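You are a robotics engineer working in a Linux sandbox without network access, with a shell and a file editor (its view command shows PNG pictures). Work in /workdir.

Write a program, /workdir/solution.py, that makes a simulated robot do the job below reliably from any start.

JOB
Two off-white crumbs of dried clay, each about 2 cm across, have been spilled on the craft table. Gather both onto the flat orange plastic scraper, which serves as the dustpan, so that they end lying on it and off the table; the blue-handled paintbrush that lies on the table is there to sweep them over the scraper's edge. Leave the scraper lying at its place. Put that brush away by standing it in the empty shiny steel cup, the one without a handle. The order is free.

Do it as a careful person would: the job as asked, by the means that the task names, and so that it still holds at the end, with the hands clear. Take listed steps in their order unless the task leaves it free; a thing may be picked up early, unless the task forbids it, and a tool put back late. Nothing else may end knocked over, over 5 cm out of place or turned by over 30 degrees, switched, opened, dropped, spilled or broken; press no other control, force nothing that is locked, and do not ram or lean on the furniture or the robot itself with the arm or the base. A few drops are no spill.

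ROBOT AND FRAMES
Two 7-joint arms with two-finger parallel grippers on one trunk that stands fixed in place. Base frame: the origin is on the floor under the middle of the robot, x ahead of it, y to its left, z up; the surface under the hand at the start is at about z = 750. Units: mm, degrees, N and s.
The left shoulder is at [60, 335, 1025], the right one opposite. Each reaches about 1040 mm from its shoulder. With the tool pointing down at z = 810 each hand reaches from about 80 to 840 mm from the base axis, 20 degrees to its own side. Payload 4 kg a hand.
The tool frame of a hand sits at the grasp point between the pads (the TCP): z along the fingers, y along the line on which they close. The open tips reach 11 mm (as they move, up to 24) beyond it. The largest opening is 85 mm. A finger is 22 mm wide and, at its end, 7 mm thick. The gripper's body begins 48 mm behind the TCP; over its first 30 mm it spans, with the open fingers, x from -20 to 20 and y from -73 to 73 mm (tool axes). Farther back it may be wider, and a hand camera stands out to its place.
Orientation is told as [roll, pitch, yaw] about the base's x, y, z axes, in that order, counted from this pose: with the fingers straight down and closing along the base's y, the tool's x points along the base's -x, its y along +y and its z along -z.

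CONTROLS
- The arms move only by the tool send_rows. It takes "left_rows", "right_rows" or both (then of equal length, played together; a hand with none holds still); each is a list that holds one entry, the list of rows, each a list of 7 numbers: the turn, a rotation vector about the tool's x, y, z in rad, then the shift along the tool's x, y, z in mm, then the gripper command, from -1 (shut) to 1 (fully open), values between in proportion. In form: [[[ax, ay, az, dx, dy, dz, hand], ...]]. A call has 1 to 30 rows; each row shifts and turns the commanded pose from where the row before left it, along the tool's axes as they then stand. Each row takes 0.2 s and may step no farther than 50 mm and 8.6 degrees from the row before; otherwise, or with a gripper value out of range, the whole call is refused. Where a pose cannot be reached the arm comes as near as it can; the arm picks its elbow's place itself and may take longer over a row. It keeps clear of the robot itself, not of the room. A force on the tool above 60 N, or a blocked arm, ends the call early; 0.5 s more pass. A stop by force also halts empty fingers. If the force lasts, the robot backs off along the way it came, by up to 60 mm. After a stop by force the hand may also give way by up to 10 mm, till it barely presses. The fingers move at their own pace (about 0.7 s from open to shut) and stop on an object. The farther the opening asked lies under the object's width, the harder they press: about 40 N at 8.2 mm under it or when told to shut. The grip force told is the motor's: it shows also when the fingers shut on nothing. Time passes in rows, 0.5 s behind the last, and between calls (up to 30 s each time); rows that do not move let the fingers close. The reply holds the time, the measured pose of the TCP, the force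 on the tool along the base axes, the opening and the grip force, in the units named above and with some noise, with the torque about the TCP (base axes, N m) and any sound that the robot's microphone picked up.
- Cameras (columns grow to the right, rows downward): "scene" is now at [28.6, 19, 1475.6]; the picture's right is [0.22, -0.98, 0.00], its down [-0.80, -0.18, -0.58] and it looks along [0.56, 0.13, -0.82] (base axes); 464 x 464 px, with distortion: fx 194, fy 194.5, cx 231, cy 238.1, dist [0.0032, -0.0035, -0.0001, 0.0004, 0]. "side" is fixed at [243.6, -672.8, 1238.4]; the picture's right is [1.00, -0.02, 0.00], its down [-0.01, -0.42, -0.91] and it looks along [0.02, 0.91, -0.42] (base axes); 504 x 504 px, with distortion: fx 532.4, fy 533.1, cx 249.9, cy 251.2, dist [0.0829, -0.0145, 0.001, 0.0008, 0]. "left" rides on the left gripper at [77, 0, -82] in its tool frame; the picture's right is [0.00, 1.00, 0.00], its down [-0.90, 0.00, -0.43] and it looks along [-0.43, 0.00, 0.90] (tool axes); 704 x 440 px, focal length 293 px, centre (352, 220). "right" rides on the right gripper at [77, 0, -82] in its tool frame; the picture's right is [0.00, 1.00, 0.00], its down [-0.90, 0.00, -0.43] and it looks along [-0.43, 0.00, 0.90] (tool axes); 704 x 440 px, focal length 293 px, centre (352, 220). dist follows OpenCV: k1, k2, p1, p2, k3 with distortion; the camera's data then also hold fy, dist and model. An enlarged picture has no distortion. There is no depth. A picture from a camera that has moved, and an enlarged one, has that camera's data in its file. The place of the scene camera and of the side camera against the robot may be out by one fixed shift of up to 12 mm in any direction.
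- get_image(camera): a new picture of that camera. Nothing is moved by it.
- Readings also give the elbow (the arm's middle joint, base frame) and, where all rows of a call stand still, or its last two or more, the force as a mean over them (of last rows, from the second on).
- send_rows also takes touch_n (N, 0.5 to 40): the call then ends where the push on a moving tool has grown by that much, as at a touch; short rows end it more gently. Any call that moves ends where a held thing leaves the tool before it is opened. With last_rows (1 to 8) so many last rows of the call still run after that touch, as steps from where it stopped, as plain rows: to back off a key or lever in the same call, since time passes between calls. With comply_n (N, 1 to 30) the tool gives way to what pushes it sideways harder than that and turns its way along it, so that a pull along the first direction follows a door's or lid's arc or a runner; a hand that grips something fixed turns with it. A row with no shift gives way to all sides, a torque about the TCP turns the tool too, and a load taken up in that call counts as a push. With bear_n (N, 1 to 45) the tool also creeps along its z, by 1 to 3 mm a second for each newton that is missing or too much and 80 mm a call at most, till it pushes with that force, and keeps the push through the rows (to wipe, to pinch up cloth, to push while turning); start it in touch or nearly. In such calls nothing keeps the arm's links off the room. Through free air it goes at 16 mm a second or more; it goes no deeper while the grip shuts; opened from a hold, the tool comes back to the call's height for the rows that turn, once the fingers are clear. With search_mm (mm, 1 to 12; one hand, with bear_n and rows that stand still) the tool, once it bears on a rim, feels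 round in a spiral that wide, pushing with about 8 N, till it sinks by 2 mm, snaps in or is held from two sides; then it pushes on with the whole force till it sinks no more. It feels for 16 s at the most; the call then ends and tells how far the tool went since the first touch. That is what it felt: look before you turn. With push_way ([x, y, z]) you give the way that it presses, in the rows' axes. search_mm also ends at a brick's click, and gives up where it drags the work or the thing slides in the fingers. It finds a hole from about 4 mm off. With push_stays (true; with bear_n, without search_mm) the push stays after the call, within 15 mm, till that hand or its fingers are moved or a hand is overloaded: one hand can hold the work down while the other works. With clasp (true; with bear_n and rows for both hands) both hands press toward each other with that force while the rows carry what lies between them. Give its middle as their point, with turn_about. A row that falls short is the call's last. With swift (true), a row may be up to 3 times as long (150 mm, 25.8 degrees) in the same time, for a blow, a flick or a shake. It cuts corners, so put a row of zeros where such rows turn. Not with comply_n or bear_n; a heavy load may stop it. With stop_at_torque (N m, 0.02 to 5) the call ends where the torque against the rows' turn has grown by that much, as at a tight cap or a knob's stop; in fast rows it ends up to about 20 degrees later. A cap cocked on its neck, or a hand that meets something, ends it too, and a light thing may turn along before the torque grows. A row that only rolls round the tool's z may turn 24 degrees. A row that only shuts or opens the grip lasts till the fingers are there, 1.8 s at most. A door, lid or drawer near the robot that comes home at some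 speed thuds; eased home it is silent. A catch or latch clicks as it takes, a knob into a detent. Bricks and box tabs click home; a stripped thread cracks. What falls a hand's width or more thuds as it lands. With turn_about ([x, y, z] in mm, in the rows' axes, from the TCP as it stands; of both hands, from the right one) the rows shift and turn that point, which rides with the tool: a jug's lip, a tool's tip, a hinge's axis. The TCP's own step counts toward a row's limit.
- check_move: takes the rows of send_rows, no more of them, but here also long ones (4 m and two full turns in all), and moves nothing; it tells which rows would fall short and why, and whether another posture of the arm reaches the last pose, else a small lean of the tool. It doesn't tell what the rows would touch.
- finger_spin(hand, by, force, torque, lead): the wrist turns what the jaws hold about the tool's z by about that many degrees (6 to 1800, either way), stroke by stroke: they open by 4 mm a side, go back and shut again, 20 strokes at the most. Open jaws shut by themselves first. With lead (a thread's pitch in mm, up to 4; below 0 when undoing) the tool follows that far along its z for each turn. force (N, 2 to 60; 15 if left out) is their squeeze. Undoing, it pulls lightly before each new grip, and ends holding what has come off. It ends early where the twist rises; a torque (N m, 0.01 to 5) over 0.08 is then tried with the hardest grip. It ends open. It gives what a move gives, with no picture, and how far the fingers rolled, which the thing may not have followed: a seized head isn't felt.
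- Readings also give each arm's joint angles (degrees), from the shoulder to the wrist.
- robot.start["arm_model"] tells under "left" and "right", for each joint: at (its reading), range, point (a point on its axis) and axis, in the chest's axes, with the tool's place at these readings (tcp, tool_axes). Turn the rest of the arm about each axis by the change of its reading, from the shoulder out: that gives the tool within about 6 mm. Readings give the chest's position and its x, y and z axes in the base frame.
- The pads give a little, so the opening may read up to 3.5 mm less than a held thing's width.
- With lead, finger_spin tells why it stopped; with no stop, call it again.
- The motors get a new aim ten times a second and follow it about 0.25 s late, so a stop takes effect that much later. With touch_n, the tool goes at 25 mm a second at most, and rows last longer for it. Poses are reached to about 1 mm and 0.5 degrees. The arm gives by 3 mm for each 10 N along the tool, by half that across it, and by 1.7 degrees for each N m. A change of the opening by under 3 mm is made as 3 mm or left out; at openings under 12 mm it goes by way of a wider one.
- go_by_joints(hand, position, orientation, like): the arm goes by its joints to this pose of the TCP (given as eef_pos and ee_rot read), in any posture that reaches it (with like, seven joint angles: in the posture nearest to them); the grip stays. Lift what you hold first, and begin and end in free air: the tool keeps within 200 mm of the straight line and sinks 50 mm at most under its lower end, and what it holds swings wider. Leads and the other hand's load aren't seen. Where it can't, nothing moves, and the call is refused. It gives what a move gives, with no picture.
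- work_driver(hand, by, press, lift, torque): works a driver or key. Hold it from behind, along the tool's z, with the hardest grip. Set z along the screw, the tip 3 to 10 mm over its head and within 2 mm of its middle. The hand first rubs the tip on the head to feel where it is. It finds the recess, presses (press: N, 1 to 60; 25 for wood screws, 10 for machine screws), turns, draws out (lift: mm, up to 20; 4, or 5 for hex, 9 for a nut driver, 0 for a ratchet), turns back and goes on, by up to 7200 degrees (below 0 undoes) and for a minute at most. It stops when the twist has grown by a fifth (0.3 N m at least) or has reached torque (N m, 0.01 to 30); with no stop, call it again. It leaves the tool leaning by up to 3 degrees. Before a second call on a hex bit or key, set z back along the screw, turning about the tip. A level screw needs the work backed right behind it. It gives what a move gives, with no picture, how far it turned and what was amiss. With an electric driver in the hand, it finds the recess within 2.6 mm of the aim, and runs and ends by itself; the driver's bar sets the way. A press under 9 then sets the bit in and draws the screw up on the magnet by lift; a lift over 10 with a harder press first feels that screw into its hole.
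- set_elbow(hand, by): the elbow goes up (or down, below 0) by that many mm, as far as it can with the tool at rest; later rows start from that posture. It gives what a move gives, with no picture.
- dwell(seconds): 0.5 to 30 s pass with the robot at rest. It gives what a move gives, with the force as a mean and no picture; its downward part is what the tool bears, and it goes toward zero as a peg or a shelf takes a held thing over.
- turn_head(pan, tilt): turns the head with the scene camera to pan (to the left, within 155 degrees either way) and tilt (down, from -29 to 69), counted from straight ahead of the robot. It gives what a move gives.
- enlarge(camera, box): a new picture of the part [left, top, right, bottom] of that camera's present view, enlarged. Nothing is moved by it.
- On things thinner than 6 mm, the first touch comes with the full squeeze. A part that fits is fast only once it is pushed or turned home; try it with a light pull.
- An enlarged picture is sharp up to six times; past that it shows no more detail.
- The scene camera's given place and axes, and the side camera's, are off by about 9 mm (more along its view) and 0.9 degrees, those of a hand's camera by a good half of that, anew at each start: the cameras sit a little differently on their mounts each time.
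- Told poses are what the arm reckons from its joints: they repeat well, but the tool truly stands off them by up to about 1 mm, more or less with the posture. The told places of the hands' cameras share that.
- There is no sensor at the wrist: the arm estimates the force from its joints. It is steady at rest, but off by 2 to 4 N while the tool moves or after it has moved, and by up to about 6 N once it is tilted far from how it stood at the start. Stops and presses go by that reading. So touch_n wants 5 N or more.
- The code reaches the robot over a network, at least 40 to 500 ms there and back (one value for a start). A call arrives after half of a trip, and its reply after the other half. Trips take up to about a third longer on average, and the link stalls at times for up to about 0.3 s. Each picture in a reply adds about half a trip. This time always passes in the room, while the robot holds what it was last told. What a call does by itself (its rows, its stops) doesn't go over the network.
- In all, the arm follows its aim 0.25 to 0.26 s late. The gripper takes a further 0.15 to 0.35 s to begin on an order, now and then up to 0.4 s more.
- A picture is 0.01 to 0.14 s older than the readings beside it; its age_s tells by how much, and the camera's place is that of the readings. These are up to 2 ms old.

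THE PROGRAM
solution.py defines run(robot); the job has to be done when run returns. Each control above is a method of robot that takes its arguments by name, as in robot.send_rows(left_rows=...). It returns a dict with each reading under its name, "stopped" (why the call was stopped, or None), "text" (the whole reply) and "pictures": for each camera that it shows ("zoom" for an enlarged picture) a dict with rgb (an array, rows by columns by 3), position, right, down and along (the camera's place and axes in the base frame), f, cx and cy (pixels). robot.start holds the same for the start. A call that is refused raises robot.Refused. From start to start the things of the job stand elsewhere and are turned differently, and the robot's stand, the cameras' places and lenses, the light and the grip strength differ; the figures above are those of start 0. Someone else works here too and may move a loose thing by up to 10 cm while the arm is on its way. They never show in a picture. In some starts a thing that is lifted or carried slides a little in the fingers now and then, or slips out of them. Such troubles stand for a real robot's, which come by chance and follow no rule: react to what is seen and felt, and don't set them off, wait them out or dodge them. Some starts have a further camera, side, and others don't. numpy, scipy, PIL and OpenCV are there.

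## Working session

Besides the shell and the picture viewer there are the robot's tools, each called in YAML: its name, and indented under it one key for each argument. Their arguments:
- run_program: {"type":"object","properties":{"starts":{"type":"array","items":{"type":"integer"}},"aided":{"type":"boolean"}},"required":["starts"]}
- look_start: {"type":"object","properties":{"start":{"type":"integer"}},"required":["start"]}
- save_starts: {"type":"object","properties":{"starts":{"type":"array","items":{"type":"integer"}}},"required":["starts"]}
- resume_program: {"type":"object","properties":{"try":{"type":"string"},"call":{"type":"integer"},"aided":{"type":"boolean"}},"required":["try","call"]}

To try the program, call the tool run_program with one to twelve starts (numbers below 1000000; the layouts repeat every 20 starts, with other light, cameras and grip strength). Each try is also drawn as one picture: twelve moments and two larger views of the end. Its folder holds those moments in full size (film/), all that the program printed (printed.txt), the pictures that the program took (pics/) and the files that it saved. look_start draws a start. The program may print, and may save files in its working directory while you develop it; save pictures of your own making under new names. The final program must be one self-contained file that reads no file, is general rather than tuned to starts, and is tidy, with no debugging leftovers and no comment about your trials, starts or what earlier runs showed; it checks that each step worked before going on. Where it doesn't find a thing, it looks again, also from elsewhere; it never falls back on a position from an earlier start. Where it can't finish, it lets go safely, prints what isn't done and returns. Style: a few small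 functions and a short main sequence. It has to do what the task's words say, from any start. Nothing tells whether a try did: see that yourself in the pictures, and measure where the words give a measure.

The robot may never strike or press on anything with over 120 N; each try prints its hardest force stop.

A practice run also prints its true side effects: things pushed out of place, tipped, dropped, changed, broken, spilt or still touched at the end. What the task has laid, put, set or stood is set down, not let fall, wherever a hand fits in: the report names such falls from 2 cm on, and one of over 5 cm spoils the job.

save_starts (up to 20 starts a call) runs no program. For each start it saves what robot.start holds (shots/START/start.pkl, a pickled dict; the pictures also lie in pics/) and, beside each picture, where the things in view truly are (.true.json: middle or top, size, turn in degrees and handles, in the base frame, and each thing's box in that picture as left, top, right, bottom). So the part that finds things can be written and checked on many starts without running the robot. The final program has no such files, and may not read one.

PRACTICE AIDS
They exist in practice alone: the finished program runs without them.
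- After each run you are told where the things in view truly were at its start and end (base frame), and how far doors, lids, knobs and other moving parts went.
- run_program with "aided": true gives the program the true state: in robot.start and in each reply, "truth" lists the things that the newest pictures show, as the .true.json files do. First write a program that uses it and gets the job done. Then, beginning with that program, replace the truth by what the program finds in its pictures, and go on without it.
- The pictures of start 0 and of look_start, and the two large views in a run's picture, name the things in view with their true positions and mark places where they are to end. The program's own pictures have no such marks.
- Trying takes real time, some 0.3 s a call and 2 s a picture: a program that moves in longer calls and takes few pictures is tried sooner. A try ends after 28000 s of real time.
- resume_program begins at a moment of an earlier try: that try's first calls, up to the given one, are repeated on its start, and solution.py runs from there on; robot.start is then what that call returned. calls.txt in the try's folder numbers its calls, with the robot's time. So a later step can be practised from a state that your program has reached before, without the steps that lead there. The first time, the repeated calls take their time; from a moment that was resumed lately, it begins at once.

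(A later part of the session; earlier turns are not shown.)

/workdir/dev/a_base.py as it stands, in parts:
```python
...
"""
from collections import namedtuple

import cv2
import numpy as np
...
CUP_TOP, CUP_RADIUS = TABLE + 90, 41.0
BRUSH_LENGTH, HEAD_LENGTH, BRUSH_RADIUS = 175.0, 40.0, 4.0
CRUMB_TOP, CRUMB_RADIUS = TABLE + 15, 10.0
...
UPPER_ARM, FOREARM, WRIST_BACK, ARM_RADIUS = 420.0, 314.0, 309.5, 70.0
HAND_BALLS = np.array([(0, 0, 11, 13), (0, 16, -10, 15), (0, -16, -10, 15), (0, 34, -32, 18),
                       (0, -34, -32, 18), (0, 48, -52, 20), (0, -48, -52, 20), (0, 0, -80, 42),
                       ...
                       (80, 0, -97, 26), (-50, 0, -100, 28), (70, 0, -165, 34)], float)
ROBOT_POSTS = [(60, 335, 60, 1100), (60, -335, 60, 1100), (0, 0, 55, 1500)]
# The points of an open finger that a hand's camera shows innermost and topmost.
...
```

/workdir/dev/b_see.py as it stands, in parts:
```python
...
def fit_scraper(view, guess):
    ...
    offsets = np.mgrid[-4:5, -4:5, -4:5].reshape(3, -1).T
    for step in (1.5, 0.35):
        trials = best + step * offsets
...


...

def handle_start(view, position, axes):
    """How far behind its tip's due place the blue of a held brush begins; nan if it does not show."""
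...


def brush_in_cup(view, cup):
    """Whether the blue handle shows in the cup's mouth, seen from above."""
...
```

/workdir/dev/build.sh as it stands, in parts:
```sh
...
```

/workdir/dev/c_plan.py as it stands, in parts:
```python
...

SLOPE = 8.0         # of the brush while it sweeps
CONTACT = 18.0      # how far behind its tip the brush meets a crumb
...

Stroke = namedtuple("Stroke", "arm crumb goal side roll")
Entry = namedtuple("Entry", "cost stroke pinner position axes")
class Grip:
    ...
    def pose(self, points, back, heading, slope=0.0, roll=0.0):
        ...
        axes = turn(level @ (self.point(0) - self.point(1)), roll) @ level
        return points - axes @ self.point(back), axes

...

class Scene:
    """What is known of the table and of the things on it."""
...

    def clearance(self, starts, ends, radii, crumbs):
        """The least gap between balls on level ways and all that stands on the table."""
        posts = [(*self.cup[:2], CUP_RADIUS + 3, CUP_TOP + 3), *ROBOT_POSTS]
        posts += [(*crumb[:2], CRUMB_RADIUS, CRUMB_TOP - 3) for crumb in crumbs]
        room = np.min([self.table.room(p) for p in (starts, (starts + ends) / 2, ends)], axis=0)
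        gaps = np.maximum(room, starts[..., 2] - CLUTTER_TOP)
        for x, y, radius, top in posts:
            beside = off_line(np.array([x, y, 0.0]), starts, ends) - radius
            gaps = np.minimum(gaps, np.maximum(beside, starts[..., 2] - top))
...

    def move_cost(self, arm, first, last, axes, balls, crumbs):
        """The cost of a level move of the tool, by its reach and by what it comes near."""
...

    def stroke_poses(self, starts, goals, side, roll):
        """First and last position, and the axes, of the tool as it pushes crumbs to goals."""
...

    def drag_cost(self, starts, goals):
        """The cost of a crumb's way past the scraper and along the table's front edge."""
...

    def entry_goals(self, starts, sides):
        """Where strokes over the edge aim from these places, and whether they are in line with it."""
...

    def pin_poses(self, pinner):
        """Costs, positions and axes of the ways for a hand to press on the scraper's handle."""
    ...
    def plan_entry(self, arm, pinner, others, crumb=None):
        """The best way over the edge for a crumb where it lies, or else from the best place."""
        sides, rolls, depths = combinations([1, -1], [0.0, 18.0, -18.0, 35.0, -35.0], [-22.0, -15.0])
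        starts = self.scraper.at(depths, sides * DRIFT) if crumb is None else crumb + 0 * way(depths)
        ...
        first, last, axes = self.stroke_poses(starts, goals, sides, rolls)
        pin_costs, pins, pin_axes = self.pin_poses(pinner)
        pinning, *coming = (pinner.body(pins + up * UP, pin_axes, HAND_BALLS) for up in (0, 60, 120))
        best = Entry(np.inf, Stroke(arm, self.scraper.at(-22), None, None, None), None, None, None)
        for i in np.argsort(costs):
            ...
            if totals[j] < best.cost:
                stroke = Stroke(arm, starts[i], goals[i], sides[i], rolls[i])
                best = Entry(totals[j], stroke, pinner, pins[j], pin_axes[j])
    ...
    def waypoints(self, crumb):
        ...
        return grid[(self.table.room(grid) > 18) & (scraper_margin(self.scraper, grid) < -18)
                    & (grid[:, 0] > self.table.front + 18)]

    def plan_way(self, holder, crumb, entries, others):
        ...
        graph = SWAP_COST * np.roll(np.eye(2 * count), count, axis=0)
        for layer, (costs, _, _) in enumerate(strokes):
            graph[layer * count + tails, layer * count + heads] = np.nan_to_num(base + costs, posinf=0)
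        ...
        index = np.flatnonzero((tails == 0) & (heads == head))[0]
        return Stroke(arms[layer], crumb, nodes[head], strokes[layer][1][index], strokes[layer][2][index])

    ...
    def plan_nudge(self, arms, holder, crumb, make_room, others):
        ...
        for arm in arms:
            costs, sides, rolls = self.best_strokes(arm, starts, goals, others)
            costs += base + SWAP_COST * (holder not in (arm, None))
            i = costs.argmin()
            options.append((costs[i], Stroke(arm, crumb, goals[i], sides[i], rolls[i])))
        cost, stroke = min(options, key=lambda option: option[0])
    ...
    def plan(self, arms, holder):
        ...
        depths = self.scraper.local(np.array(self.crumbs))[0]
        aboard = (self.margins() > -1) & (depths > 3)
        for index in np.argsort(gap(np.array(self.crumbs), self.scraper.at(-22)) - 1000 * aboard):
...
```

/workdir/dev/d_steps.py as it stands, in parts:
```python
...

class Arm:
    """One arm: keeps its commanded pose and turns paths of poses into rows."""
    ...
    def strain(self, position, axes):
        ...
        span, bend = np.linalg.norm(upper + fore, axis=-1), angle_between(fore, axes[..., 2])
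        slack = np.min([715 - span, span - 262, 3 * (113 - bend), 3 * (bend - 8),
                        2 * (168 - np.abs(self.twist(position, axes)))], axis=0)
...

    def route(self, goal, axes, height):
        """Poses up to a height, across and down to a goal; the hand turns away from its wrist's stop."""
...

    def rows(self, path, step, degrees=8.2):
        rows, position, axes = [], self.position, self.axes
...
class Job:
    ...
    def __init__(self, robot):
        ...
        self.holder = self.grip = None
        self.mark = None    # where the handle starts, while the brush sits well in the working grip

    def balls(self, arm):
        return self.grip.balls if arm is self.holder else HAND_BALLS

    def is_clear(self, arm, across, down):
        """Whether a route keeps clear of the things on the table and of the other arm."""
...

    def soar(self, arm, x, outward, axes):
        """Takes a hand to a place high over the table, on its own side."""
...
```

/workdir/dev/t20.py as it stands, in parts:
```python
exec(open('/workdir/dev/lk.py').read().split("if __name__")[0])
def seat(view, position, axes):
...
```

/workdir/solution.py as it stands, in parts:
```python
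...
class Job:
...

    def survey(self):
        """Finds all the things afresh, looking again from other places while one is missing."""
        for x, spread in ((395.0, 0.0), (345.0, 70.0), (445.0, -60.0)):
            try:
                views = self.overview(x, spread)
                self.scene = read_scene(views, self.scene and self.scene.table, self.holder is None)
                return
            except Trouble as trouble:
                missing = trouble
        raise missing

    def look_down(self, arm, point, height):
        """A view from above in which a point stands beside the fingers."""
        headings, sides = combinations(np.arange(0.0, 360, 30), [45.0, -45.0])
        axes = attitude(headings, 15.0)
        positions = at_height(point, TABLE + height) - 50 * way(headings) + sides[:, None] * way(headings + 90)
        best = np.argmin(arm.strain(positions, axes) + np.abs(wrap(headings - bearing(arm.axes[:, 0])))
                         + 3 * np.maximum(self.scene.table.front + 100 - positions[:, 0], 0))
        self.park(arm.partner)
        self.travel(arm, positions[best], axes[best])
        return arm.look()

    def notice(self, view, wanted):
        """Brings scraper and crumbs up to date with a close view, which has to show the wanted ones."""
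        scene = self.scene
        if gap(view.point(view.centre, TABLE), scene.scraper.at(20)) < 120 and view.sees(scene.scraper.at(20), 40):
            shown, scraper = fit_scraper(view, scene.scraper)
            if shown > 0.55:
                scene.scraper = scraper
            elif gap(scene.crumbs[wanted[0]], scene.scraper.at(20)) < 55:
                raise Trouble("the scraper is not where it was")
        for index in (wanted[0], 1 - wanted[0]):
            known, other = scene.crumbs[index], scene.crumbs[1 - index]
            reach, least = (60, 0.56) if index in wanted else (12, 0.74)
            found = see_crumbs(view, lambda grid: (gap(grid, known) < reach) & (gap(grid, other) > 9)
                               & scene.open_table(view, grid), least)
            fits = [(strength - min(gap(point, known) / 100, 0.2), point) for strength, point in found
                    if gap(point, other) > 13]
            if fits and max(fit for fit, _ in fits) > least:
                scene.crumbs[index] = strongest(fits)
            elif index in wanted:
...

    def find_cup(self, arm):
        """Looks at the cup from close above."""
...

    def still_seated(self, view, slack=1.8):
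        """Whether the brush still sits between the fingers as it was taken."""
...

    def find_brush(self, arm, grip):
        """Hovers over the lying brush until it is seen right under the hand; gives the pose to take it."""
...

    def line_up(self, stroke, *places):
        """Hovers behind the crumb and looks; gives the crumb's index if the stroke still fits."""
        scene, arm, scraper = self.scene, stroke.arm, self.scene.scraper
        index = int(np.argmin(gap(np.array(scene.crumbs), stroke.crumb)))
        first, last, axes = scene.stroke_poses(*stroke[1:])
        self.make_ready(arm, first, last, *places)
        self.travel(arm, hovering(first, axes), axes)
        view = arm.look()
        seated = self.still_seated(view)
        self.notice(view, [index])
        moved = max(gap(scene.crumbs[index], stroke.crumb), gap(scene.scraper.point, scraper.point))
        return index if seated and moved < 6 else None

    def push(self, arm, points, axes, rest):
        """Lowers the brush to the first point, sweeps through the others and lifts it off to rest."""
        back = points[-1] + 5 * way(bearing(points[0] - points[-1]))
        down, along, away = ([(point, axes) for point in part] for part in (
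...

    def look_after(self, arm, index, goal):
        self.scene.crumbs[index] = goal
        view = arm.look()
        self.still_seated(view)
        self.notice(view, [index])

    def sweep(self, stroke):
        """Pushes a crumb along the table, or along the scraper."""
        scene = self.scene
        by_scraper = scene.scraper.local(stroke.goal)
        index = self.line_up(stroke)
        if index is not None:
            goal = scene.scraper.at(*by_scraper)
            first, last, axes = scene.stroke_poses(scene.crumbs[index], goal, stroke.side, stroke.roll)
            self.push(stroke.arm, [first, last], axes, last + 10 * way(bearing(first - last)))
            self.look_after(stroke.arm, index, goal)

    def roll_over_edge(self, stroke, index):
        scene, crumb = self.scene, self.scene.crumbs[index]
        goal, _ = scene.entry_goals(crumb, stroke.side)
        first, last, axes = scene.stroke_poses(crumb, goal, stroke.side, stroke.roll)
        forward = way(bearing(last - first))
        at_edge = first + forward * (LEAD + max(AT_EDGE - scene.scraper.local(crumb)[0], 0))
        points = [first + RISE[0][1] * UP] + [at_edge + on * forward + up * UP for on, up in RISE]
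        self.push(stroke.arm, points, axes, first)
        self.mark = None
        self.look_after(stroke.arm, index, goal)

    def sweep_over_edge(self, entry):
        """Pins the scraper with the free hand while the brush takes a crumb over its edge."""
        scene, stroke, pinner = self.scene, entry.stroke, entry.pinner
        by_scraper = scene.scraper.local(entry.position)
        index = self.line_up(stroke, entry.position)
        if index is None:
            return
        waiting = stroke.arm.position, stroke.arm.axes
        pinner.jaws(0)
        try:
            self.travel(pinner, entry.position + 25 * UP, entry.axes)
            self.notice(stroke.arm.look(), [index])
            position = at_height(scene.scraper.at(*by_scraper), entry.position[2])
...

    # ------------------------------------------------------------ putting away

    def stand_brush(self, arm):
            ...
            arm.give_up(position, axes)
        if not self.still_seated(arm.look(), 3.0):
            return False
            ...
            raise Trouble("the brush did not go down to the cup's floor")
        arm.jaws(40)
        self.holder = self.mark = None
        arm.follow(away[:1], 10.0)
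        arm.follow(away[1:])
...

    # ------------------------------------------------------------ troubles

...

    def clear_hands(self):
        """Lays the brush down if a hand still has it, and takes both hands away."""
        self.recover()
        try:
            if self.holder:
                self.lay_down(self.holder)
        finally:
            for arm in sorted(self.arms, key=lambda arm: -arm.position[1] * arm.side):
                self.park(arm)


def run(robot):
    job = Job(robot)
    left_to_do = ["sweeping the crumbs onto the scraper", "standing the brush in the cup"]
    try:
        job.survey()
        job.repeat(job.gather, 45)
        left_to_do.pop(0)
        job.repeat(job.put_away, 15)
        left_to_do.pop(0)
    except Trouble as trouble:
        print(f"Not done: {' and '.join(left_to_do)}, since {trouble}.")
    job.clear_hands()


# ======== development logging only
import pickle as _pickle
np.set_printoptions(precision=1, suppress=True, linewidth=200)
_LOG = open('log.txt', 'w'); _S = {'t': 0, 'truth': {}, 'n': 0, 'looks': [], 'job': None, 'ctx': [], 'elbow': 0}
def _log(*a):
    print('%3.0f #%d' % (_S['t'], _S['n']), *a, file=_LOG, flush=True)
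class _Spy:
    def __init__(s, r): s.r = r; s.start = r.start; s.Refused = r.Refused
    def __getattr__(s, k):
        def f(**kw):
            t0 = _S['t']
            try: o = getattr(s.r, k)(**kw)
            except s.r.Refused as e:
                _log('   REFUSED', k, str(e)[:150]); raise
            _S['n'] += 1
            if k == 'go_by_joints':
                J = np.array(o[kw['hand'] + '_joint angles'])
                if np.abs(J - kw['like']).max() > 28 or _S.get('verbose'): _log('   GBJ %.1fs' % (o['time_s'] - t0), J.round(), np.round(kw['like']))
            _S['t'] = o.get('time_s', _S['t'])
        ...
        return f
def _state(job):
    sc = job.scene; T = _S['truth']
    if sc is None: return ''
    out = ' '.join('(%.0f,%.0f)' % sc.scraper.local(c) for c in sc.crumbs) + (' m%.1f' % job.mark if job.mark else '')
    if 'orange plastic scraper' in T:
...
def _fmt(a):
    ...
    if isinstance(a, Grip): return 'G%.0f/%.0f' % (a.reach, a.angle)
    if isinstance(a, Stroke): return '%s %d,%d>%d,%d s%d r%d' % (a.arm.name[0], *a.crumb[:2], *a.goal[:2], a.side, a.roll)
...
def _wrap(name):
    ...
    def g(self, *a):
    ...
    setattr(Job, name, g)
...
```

```bash
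cd /workdir; cp dev/[a-d]_*.py dev/z_debug.py old/; python - <<'E'
import re
def sub(path, pairs):
    s=open(path).read()
    for a,b in pairs:
        assert s.count(a)==1,(path,a,s.count(a))
        s=s.replace(a,b)
    open(path,'w').write(s)
def cut(path, start, end, new):
    s=open(path).read(); i=s.index(start); j=s.index(end,i) if end else len(s)
    open(path,'w').write(s[:i]+new+s[j:])

sub('dev/a_base.py',[
("BRUSH_LENGTH, HEAD_LENGTH, BRUSH_RADIUS = 175.0, 40.0, 4.0","BRUSH_LENGTH, HEAD_LENGTH, BRISTLE_LENGTH, BRUSH_RADIUS = 175.0, 40.0, 15.0, 4.0"),
("ROBOT_POSTS = [(60, 335, 60, 1100), (60, -335, 60, 1100), (0, 0, 55, 1500)]","ROBOT_POSTS = [(60, 335, 82, 1500), (60, -335, 82, 1500), (0, 0, 55, 1500)]"),
("HAND_BALLS = np","SHORTEST_SPAN, LONGEST_SPAN = 262.0, 708.0    # from the shoulder to the wrist\nHAND_BALLS = np"),
("from collections import namedtuple\n","from collections import namedtuple\nfrom itertools import cycle, islice\n"),
])
sub('dev/b_see.py',[("for step in (1.5, 0.35):","for step in (1.5, 1.0, 0.3):")])
cut('dev/b_see.py',"def handle_start(","def brush_in_cup(",'''def brush_marks(view, position, axes):
    """Where the bristles and the handle of a held brush end, counted from its tip's due place."""
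    lines = GRIP.point(np.arange(BRUSH_LENGTH)) + np.arange(-3.0, 3.5, 0.75)[:, None, None] * (0, 1, 0)
    red, green, blue = cv2.blur(view.colours(position + lines @ axes.T), (3, 2)).T
    fading = np.convolve(np.median((red - green)[:36, 2:-2], axis=1), [-1] * 4 + [1] * 4, "valid")
    handle = (blue - red)[110:].max(axis=1)
    shows = handle > max(0.45 * handle[:15].mean(), 0.05)
    return np.array([4 + fading.argmax(), 110 + np.append(shows, False).argmin()])


''')

P='dev/c_plan.py'
cut(P,"SLOPE = 8.0","NECK = ",'''SLOPE = 7.0         # of the brush while it sweeps
CONTACT = 21.0      # how far behind its tip the brush meets a crumb
TIP_CONTACT = 9.0   # the same where there is no room for that
SWEEP_HEIGHT = 7.5  # of the brush's axis there
TOUCH = 12.0        # from the brush's axis to the middle of a crumb that it pushes
LEAD = 8.0          # how far behind a crumb the brush is lowered
HOVER = 26.0        # how far it is raised between strokes
STROKE = 125.0      # the longest stroke
AT_EDGE = -9.5      # depth of a crumb that lies against the scraper's edge
# From there the brush rises as it goes on (way, height), which rolls the crumb over the edge.
RISE = [(4.0, -3.0), (15.0, 3.0), (27.0, 4.5)]
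LANDING = 17.0      # depth at which it comes to rest
''')
sub(P,[
('Stroke = namedtuple("Stroke", "arm crumb goal side roll")','# A hold is the side to which the brush points, the hand\'s roll about it, and the place of contact.\nStroke = namedtuple("Stroke", "arm crumb goal hold")'),
("return points - axes @ self.point(back), axes",'return points - (axes @ self.point(back)[..., None])[..., 0], axes'),
])
cut(P,"    def stroke_poses(","    def drag_cost(",'''    def stroke_poses(self, starts, goals, hold):
        """First and last position, and the axes, of the tool as it pushes crumbs to goals."""
        (side, roll, contact), heading = hold, bearing(goals - starts)
        first, last = starts - (TOUCH + LEAD) * way(heading), goals - TOUCH * way(heading)
        over = np.max([scraper_margin(self.scraper, p) for p in (first, last)], axis=0) > -12
        enters = (self.scraper.local(starts)[0] < 3) & (scraper_margin(self.scraper, goals) > 0)
        height = TABLE + SWEEP_HEIGHT + 1.5 * (over & ~enters)
        position, axes = GRIP.pose(at_height(first, height), contact, heading + 90 * side, SLOPE, roll)
        return position, position + at_height(last - first, 0.0), axes

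    def stroke_cost(self, arm, starts, goals, hold, others):
        """The brush must not come down on the other crumb, and had better not sweep it along."""
        first, last, axes = self.stroke_poses(starts, goals, hold)
        lowered, ended = placed(first, axes, GRIP.balls), placed(last, axes, GRIP.balls)
        crumb = [at_height(p, TABLE + 7)[:, None] for p in (starts + 0.3 * (goals - starts), goals)]
        cost = self.move_cost(arm, first, last, axes, GRIP.balls, []) + hold_cost(hold)
        cost += squeeze(self.clearance(*crumb, CRUMB_RADIUS - 5, others), 11.0)
        for other in others:
            cost += squeeze(post_gap(crumb_post(other), lowered, lowered, GRIP.balls[:, 3]) + 1, 4.0)
            cost += np.minimum(squeeze(post_gap(crumb_post(other), lowered, ended, GRIP.balls[:, 3])), 900)
        return cost

    def best_strokes(self, arm, starts, goals, others):
        """For each push the cost of the best way to hold the brush, and that hold."""
        holds = np.column_stack(combinations([1, -1], [0.0, 30.0, -30.0], [CONTACT, TIP_CONTACT]))
        costs = np.full((len(holds), len(starts)), np.inf)
        for index in np.argsort(hold_cost(holds.T), kind="stable"):
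            open_ = costs.min(axis=0) > hold_cost(holds[index]) + 1
            if open_.any():
                costs[index, open_] = self.stroke_cost(arm, starts[open_], goals[open_], holds[index], others)
        return costs.min(axis=0), holds[costs.argmin(axis=0)]

''')
cut(P,"    def clearance(","    def move_cost(",'''    def clearance(self, starts, ends, radii, crumbs):
        """The least gap between balls on level ways and all that stands on the table."""
        posts = [(*self.cup[:2], CUP_RADIUS + 3, CUP_TOP + 3), *ROBOT_POSTS, *map(crumb_post, crumbs)]
        room = np.min([self.table.room(p) for p in (starts, (starts + ends) / 2, ends)], axis=0)
        gaps = (np.maximum(room, starts[..., 2] - CLUTTER_TOP) - radii).min(axis=-1)
        return np.min([gaps, *(post_gap(post, starts, ends, radii) for post in posts)], axis=0)

''')
sub(P,[("class Scene:",'''def hold_cost(hold):
    return 2.0 * np.abs(hold[1]) + 25.0 * (CONTACT - hold[2])


def crumb_post(crumb):
    return *crumb[:2], CRUMB_RADIUS, CRUMB_TOP - 3


def post_gap(post, starts, ends, radii):
    """The least gap between an upright post and balls on level ways."""
    x, y, radius, top = post
    beside = off_line(np.array([x, y, 0.0]), starts, ends) - radius
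    return (np.maximum(beside, starts[..., 2] - top) - radii).min(axis=-1)


class Scene:''')])
cut(P,"    def entry_goals(","    def pin_poses(",'''    def entry_goals(self, starts):
        """Where strokes over the edge aim from these places, and how far that is off the middle."""
        depth, side = self.scraper.local(starts)
        miss = np.maximum(np.abs(side) - 0.15 * (LANDING - depth), 0)
        goals = self.scraper.at(LANDING + 0 * depth, miss * np.sign(side))
        return goals, np.where((depth > -55) & (depth < 3), miss, np.inf)

''')
cut(P,"        sides, rolls, depths = combinations([1, -1], [0.0, 18.0","        pin_costs,",'''        *holds, depths = combinations([1, -1], [0.0, 18.0, -18.0, 35.0, -35.0], [CONTACT], [-22.0, -15.0])
        starts = self.scraper.at(depths) if crumb is None else crumb + 0 * way(depths)
        goals, misses = self.entry_goals(starts)
        costs = self.stroke_cost(arm, starts, goals, holds, others) + 8 * (22 + depths)
        costs[misses > 2] = np.inf
        first, last, axes = self.stroke_poses(starts, goals, holds)
''')
sub(P,[
("Stroke(arm, self.scraper.at(-22), None, None, None)","Stroke(arm, self.scraper.at(-22), None, None)"),
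("stroke = Stroke(arm, starts[i], goals[i], sides[i], rolls[i])","stroke = Stroke(arm, starts[i], goals[i], np.array(holds)[:, i])"),
("& (grid[:, 0] > self.table.front + 18)]","& (grid[:, 0] > self.table.front + 18) & (gap(grid, crumb) > 18)]"),
("for layer, (costs, _, _) in enumerate(strokes):","for layer, (costs, _) in enumerate(strokes):"),
("strokes[layer][1][index], strokes[layer][2][index])","strokes[layer][1][index])"),
("costs, sides, rolls = self.best_strokes(arm, starts, goals, others)","costs, holds = self.best_strokes(arm, starts, goals, others)"),
("Stroke(arm, crumb, goals[i], sides[i], rolls[i])","Stroke(arm, crumb, goals[i], holds[i])"),
("aboard = (self.margins() > -1) & (depths > 3)","aboard = (self.margins() > 0.5) & (depths > 3)"),
])

D='dev/d_steps.py'
sub(D,[("slack = np.min([715 - span, span - 262,","slack = np.min([LONGEST_SPAN - span, span - SHORTEST_SPAN,")])
cut(D,"    def route(","    def rows(",'''    def within_reach(self, position, axes):
        """The position, shifted toward the shoulder or away from it as far as the arm's span asks."""
        wrist = position - WRIST_BACK * axes[:, 2] - self.shoulder
        level = np.hypot(*wrist[:2])
        limits = np.sqrt(np.maximum(np.array([SHORTEST_SPAN, LONGEST_SPAN]) ** 2 - wrist[2] ** 2, 0))
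        return position + (np.clip(level, *limits) - level) * way(bearing(wrist))

    def route(self, goal, axes, height):
        """Poses up to a height, across and down to a goal; the hand turns away from its wrist's stop."""
        start, end = (at_height(p, max(p[2], height)) for p in (self.position, goal))
        joint = -self.side * self.reading("joint angles")[6]
        wanted = self.twist(end, axes) - joint - wrap(self.twist(self.position, self.axes) - joint)
        swing = wanted + wrap(bearing(axes[:, 0]) - bearing(self.axes[:, 0]) - wanted)
        tilt = Rotation.from_matrix(self.axes.T @ turn(UP, -swing) @ axes).as_rotvec()
        degrees = abs(swing) + np.degrees(np.linalg.norm(tilt))
        parts = np.linspace(0, 1, 2 + int(max(np.linalg.norm(end - start) / 44, degrees / 8)))
        tilts = Rotation.from_rotvec(np.outer(parts, tilt)).as_matrix()
        path = [(point, self.axes) for point in steps(self.position, start)[:-1]]
        path += zip(np.linspace(start, end, len(parts)), turn(UP, parts * swing) @ self.axes @ tilts)
        path += [(point, axes) for point in steps(end, goal)[1:]]
        return [path[0], *((self.within_reach(*pose), pose[1]) for pose in path[1:-1]), (goal, axes)]

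''')
sub(D,[("class Arm:",'''def steps(start, end):
    return np.linspace(start, end, 1 + int(np.ceil(np.linalg.norm(end - start) / 44)))


class Arm:''')])
cut(D,"        self.mark = None    # where","    def balls(",'''        self.marks = None   # of the brush, while it sits well in the working grip
        self.outlooks = cycle([(395.0, 0.0), (455.0, -50.0), (345.0, 70.0)])

''')
cut(D,"    def is_clear(","    def soar(",'''    def is_clear(self, arm, path):
        """Whether a path keeps clear of the things on the table and of the other arm."""
        balls, other = self.balls(arm), arm.partner
        positions, axes = map(np.array, zip(*path))
        points = placed(positions, axes, balls)
        gaps = [apart(arm.body(positions, axes, balls), other.body(other.position, other.axes, self.balls(other))),
                (points[..., 2] - balls[:, 3]).min(axis=1) - TABLE - 12]
        if self.scene:
            gaps.append(self.scene.clearance(points, np.vstack([points[1:], points[-1:]]), balls[:, 3],
                                             self.scene.crumbs))
        return all(along.min() > min(along[0] - 3, 0) for along in gaps)

    def travel(self, arm, position, axes):
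        """Takes a hand to a pose: straight there if that is near and clear, else from above."""
        for height in (0.0, 155.0, 215.0, 290.0)[int(gap(position, arm.position) > 170):]:
            path = arm.route(position, axes, TABLE + height)
            if self.is_clear(arm, path) and arm.can_follow(path):
                return arm.follow(path[1:])
        arm.give_up(position, axes)

''')
E
grep -n "mark\b\|\.side\b.*stroke\|stroke\.\(side\|roll\)" dev/d_steps.py | cut -c1-120
```

```text
300:        if self.mark and not abs(handle_start(view, *self.holder.measured()) - self.mark) < slack:
301:            self.mark = None
302:        return self.mark is not None
332:        self.holder, self.grip, self.mark = arm, grip, None
334:        mark = handle_start(arm.look(), *arm.measured())
335:        if grip is GRIP and abs(mark - HEAD_LENGTH) < 4.5:
336:            self.mark = mark
348:        self.holder, self.mark, self.scene.brush = None, None, rest
353:        if arm is self.holder and self.mark:
399:            first, last, axes = scene.stroke_poses(scene.crumbs[index], goal, stroke.side, stroke.roll)
405:        goal, _ = scene.entry_goals(crumb, stroke.side)
406:        first, last, axes = scene.stroke_poses(crumb, goal, stroke.side, stroke.roll)
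411:        self.mark = None
427:            if scene.entry_goals(scene.crumbs[index], stroke.side)[1] and gap(position, entry.position) < 8:
478:        self.holder = self.mark = None
503:            self.holder = self.mark = None
```

```bash
cd /workdir; cat > dev/ed.py <<'E'
def sub(path, pairs):
    s=open(path).read()
    for a,b in pairs:
        assert s.count(a)==1,(path,a,s.count(a))
        s=s.replace(a,b)
    open(path,'w').write(s)
def cut(path, start, end, new):
    s=open(path).read(); i=s.index(start); j=s.index(end,i) if end else len(s)
    open(path,'w').write(s[:i]+new+s[j:])
A,B,P,D,Z=['/workdir/dev/'+n+'.py' for n in ('a_base','b_see','c_plan','d_steps','z_debug')]
E
python - <<'E'
exec(open('dev/ed.py').read())
sub(P,[("""        cost = self.move_cost(arm, first, last, axes, GRIP.balls, []) + hold_cost(hold)
""","""        cost = self.move_cost(arm, first, last, axes, GRIP.balls, []) + hold_cost(hold)
        cost += self.move_cost(arm, hovering(first, axes), hovering(last, axes), axes, HAND_BALLS, []) / 4
""")])
cut(D,"    def survey(","    def find_cup(",'''    def survey(self):
        """Finds all the things afresh, looking again from other places while one is missing."""
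        for x, spread in islice(self.outlooks, 3):
            try:
                views = self.overview(x, spread)
                self.scene = read_scene(views, self.scene and self.scene.table, self.holder is None)
                break
            except Trouble as trouble:
                missing = trouble
        else:
            raise missing
        beside = np.flatnonzero(self.scene.margins() > -15)
        if len(beside):
            self.look_for(self.holder or self.nearest(self.scene.scraper.point), beside)

    def nearest(self, point):
        return min(self.arms, key=lambda arm: gap(arm.shoulder, point))

    def look_down(self, arm, point, height):
        """A view from above in which a point stands beside the fingers."""
        headings, sides, extra = combinations(np.arange(0.0, 360, 30), [45.0, -45.0], [0.0, 50.0])
        axes = attitude(headings, 15.0)
        positions = (at_height(point, TABLE + height + extra)
                     - 50 * way(headings) + sides[:, None] * way(headings + 90))
        costs = (self.scene.move_cost(arm, positions, positions, axes, self.balls(arm), []) + 4 * extra
                 + np.abs(wrap(headings - bearing(arm.axes[:, 0])))
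                 + 3 * np.maximum(self.scene.table.front + 100 - positions[:, 0], 0))
        self.park(arm.partner)
        self.travel(arm, positions[costs.argmin()], axes[costs.argmin()])
        return arm.look()

    def notice_scraper(self, view):
        shown, scraper = fit_scraper(view, self.scene.scraper)
        if shown > 0.55:
            self.scene.scraper = scraper
        return shown > 0.55

    def notice_crumb(self, view, index, reach, least):
        known, other = self.scene.crumbs[index], self.scene.crumbs[1 - index]
        found = see_crumbs(view, lambda grid: (gap(grid, known) < reach) & (gap(grid, other) > 9)
                           & self.scene.open_table(view, grid), least)
        fits = [(strength - min(gap(point, known) / 100, 0.2), point) for strength, point in found
                if gap(point, other) > 13]
        shown = any(fit > least for fit, _ in fits)
        if shown:
            self.scene.crumbs[index] = strongest(fits)
        return shown

    def notice(self, view, wanted):
        """Brings crumbs and scraper up to date with a close view; tells whether it shows the wanted ones."""
        scene = self.scene
        shown = gap(scene.crumbs[wanted[0]], scene.scraper.at(20)) > 75 or self.notice_scraper(view)
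        for index in {0, 1} - set(wanted):
            self.notice_crumb(view, index, 8, 0.74)
        return all([self.notice_crumb(view, index, 60, 0.56) for index in wanted]) and shown

    def look_for(self, arm, wanted):
        """Looks from above for the wanted crumbs, and for the scraper if they lie by it."""
        middle = np.mean([self.scene.crumbs[index] for index in wanted], axis=0)
        if not self.notice(self.look_down(arm, middle, 110.0), wanted):
            raise Trouble("a crumb or the scraper is not where it was")

''')
cut(D,"    def still_seated(","    def find_brush(",'''    def still_seated(self, view):
        """Whether the brush still sits between the fingers as it was taken."""
        if self.holder.reading("width") < 4:
            raise Trouble("the brush is no longer in the hand")
        marks = brush_marks(view, *self.holder.measured())
        if self.marks is not None and (np.abs(marks - self.marks) > (4, 9)).any():
            self.marks = None
        return self.marks is not None

''')
sub(D,[
("self.holder, self.grip, self.mark = arm, grip, None","self.holder, self.grip, self.marks = arm, grip, None"),
("""        mark = handle_start(arm.look(), *arm.measured())
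        if grip is GRIP and abs(mark - HEAD_LENGTH) < 4.5:
            self.mark = mark
""","""        marks = brush_marks(arm.look(), *arm.measured())
        if grip is GRIP and (np.abs(marks - (BRISTLE_LENGTH, BRUSH_LENGTH)) < (7, 16)).all():
            self.marks = marks
"""),
("self.holder, self.mark, self.scene.brush = None, None, rest","self.holder, self.scene.brush = None, rest"),
("if arm is self.holder and self.mark:","if arm is self.holder and self.marks is not None:"),
("if not self.still_seated(arm.look(), 3.0):","if not self.still_seated(arm.look()):"),
("""        arm.jaws(40)
        self.holder = self.mark = None
""","""        arm.jaws(40)
        self.holder = None
"""),
])
cut(D,"    def line_up(","    def push(",'''    def line_up(self, stroke, *places):
        """Hovers behind the crumb and looks; gives the crumb's index if the stroke still fits."""
        scene, arm, scraper = self.scene, stroke.arm, self.scene.scraper
        index = int(np.argmin(gap(np.array(scene.crumbs), stroke.crumb)))
        first, last, axes = scene.stroke_poses(*stroke[1:])
        self.make_ready(arm, first, last, *places)
        self.travel(arm, hovering(first, axes), axes)
        view = arm.look()
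        seated = self.still_seated(view)
        if not self.notice(view, [index]):
            self.look_for(arm, [index])
            self.travel(arm, hovering(first, axes), axes)
        moved = max(gap(scene.crumbs[index], stroke.crumb), gap(scene.scraper.point, scraper.point))
        return index if seated and moved < 5 else None

''')
cut(D,"    def look_after(","    # ------------------------------------------------------------ putting away",'''    def look_after(self, arm, index, goal):
        self.scene.crumbs[index] = goal
        view = arm.look()
        self.still_seated(view)
        if not self.notice(view, [index]):
            self.look_for(arm, [index])

    def sweep(self, stroke):
        """Pushes a crumb along the table, or along the scraper."""
        scene = self.scene
        by_scraper = scene.scraper.local(stroke.goal)
        index = self.line_up(stroke)
        if index is not None:
            goal = scene.scraper.at(*by_scraper)
            first, last, axes = scene.stroke_poses(scene.crumbs[index], goal, stroke.hold)
            self.push(stroke.arm, [first, last], axes, last + 10 * way(bearing(first - last)))
            self.look_after(stroke.arm, index, goal)

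    def pin(self, entry, by_scraper, index):
        """Presses the free hand on the scraper's handle, unless something has moved meanwhile."""
        scene, pinner = self.scene, entry.pinner
        pinner.jaws(0)
        self.travel(pinner, entry.position + 25 * UP, entry.axes)
        view = entry.stroke.arm.look()
        self.notice_crumb(view, index, 8, 0.6)
        self.notice_scraper(view)
        position = at_height(scene.scraper.at(*by_scraper), entry.position[2])
        if scene.entry_goals(scene.crumbs[index])[1] > 5 or gap(position, entry.position) > 8:
            return False
        if abs(pinner.touch_down(position, entry.axes)) > 4:
            raise Trouble("the finger did not come down on the scraper")
        pinner.press_down(18)
        return True

    def roll_over_edge(self, stroke, crumb):
        """Sweeps a crumb up to the scraper's edge and rolls it over; gives the place where it should land."""
        goal, _ = self.scene.entry_goals(crumb)
        first, last, axes = self.scene.stroke_poses(crumb, goal, stroke.hold)
        forward = way(bearing(last - first))
        at_edge = first + forward * (LEAD + AT_EDGE - self.scene.scraper.local(crumb)[0])
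        points = [first + RISE[0][1] * UP] + [at_edge + on * forward + up * UP for on, up in RISE]
        self.push(stroke.arm, points, axes, first)
        return goal

    def sweep_over_edge(self, entry):
        """Pins the scraper with the free hand while the brush takes a crumb over its edge."""
        arm, by_scraper = entry.stroke.arm, self.scene.scraper.local(entry.position)
        index = self.line_up(entry.stroke, entry.position)
        if index is None:
            return
        waiting, goal = (arm.position, arm.axes), self.scene.crumbs[index]
        try:
            if self.pin(entry, by_scraper, index):
                goal = self.roll_over_edge(entry.stroke, self.scene.crumbs[index])
        finally:
            if np.linalg.norm(arm.position - waiting[0]) > 12:
                arm.attempt([(at_height(arm.position, waiting[0][2]), waiting[1]), waiting], 15.0)
            entry.pinner.lift(25)
            self.park(entry.pinner)
        self.look_after(arm, index, goal)

    def crumbs_are_aboard(self):
        """Looks at the scraper from above; tells whether both crumbs lie well on it."""
        self.look_for(self.holder or self.nearest(self.scene.scraper.point), [0, 1])
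        return self.scene.margins().min() > SAFE_MARGIN - 1

    def gather(self):
        """Does the next thing toward having both crumbs on the scraper; tells whether they are."""
        action = self.scene.plan(self.arms, self.holder)
        if action is None:
            return self.crumbs_are_aboard()
        if isinstance(action, Entry):
            if self.has_brush(action.stroke.arm):
                self.sweep_over_edge(action)
        elif self.has_brush(action.arm):
            self.sweep(action)
        return False

''')
cut(D,"    # ------------------------------------------------------------ troubles",None,'''    def clear_hands(self):
        """Lays the brush down if a hand still has it, and takes both hands away."""
        if self.holder:
            self.lay_down(self.holder)
        self.park_both()
        return True

    # ------------------------------------------------------------ troubles

    def park_both(self):
        for arm in sorted(self.arms, key=lambda arm: -arm.position[1] * arm.side):
            self.park(arm)

    def lift_hands(self):
        """Lifts the hands clear, and finds out whether one still has the brush."""
        for arm in self.arms:
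            if arm.position[2] < TABLE + 250:
                arm.lift(min(130.0, TABLE + 270 - arm.position[2]))
        if self.holder and self.holder.reading("width") < 4:
            self.holder = None

    def carry_out(self, step, most, name):
        """Repeats a step until it tells that it is done, and starts afresh after a trouble."""
        remedy, troubles, reason = None if self.scene else self.survey, 0, "it took too many tries"
        for _ in range(most):
            try:
                if remedy:
                    remedy()
                remedy = None
                if step():
                    return
            except (Trouble, self.robot.Refused) as trouble:
                self.lift_hands()
                mild = isinstance(trouble, OutOfReach) and not remedy
                remedy, troubles = self.park_both if mild else self.survey, troubles + (not mild)
                if troubles > most // 10 + 2:
                    reason = trouble
                    break
        print(f"Not done: {name}, since {reason}.")


def run(robot):
    job = Job(robot)
    job.carry_out(job.gather, 60, "sweeping the crumbs onto the scraper")
    job.carry_out(job.put_away, 20, "standing the brush in the cup")
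    job.carry_out(job.clear_hands, 5, "taking the hands away")
''')
# debug wrapper
sub(Z,[
("(' m%.1f' % job.mark if job.mark else '')","_m(job)"),
("def _state(job):","def _m(job): return ' m%d,%d' % tuple(job.marks) if job.holder and job.marks is not None else ''\ndef _state(job):"),
("'%s %d,%d>%d,%d s%d r%d' % (a.arm.name[0], *a.crumb[:2], *a.goal[:2], a.side, a.roll)","'%s %d,%d>%d,%d s%d r%d%s' % (a.arm.name[0], *a.crumb[:2], *a.goal[:2], *a.hold[:2], ' tip' * bool(a.hold[2] < 15))"),
("'m%.1f' % self.mark if self.mark else '')","_m(self))"),
("'crumbs_are_aboard', 'put_away'","'look_for', 'put_away'"),
("mark=j and j.mark,","mark=j and j.marks,"),
("if np.abs(J - kw['like']).max() > 28 or","if np.abs(J - kw['like']).max() > 50 or"),
])
cut(Z,"_VARIANTS = {'A'",None,'''_plan = Scene.plan
def _plan2(self, *a):
    try: return _plan(self, *a)
    except Trouble as e:
        _log('plan !!', e); _pickle.dump((self.table, self.cup, self.scraper, self.brush, self.crumbs) and dict(t=self.table.__dict__, cup=self.cup, s=self.scraper.__dict__, c=self.crumbs), open('noplan.pkl', 'wb')); raise
Scene.plan = _plan2
''')
E
sh dev/build.sh; python -m pyflakes solution.py 2>&1 | head; python dev/t15.py
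```

```text
1415 solution.py
python3.13: No module named pyflakesTraceback (most recent call last):
  File "/workdir/dev/t15.py", line 17, in <module>
    out.append(('E%d'%a.cost if isinstance(a,Entry) else '.')+('/%d'%s.roll if s.roll else ''))
                                                                               ^^^^^^
AttributeError: 'Stroke' object has no attribute 'roll'
```

```bash
cd /workdir; sed -i "s|('/%d'%s.roll if s.roll else '')|('/%d'%s.hold[1] if s.hold[1] else '')+'t'*bool(s.hold[2]<15)|" dev/t15.py; python - <<'E'
exec(open('dev/ed.py').read())
cut(Z,"_plan = Scene.plan",None,'''def _dump(sc, name):
    _pickle.dump(dict(table=sc.table.__dict__, cup=sc.cup, scraper=sc.scraper.__dict__, brush=sc.brush and sc.brush.__dict__, crumbs=sc.crumbs), open(name, 'wb'))
_plan = Scene.plan
def _plan2(self, *a):
    if not _S.get('dumped'): _S['dumped'] = 1; _dump(self, 'scene.pkl')
    try: return _plan(self, *a)
    except Trouble as e:
        _log('plan !!', e); _dump(self, 'noplan.pkl'); raise
Scene.plan = _plan2
''')
E
sh dev/build.sh; python dev/t15.py
```

```text
1418 solution.py
46 0.58s [l r 115/0]..E49....E61 [359, 264]
48 0.72s [r r 63/0].E52..E64 [314, 258]
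49 0.48s [l l 63/0]..E63...E75 [306, 252]
50 0.52s [l r 87/0]..E63../-30...E75 [328, 281]
52 0.52s [l r 87/0].../-30E63/-18./-30./30..../-30E75/-18 [288, 259]
53 0.69s [r r 63/0].E56.....E68 [300, 247]
55 0.52s [l l 63/0]../30E89/-35./-30.../-30E101/-35 [294, 252]
56 0.46s there is no clear wa [298, 281]
58 0.77s [r r 63/0]..E71../-30..E83 [277, 259]
59 0.79s [r r 63/0]....E45../-30.....E57 [291, 270]
```

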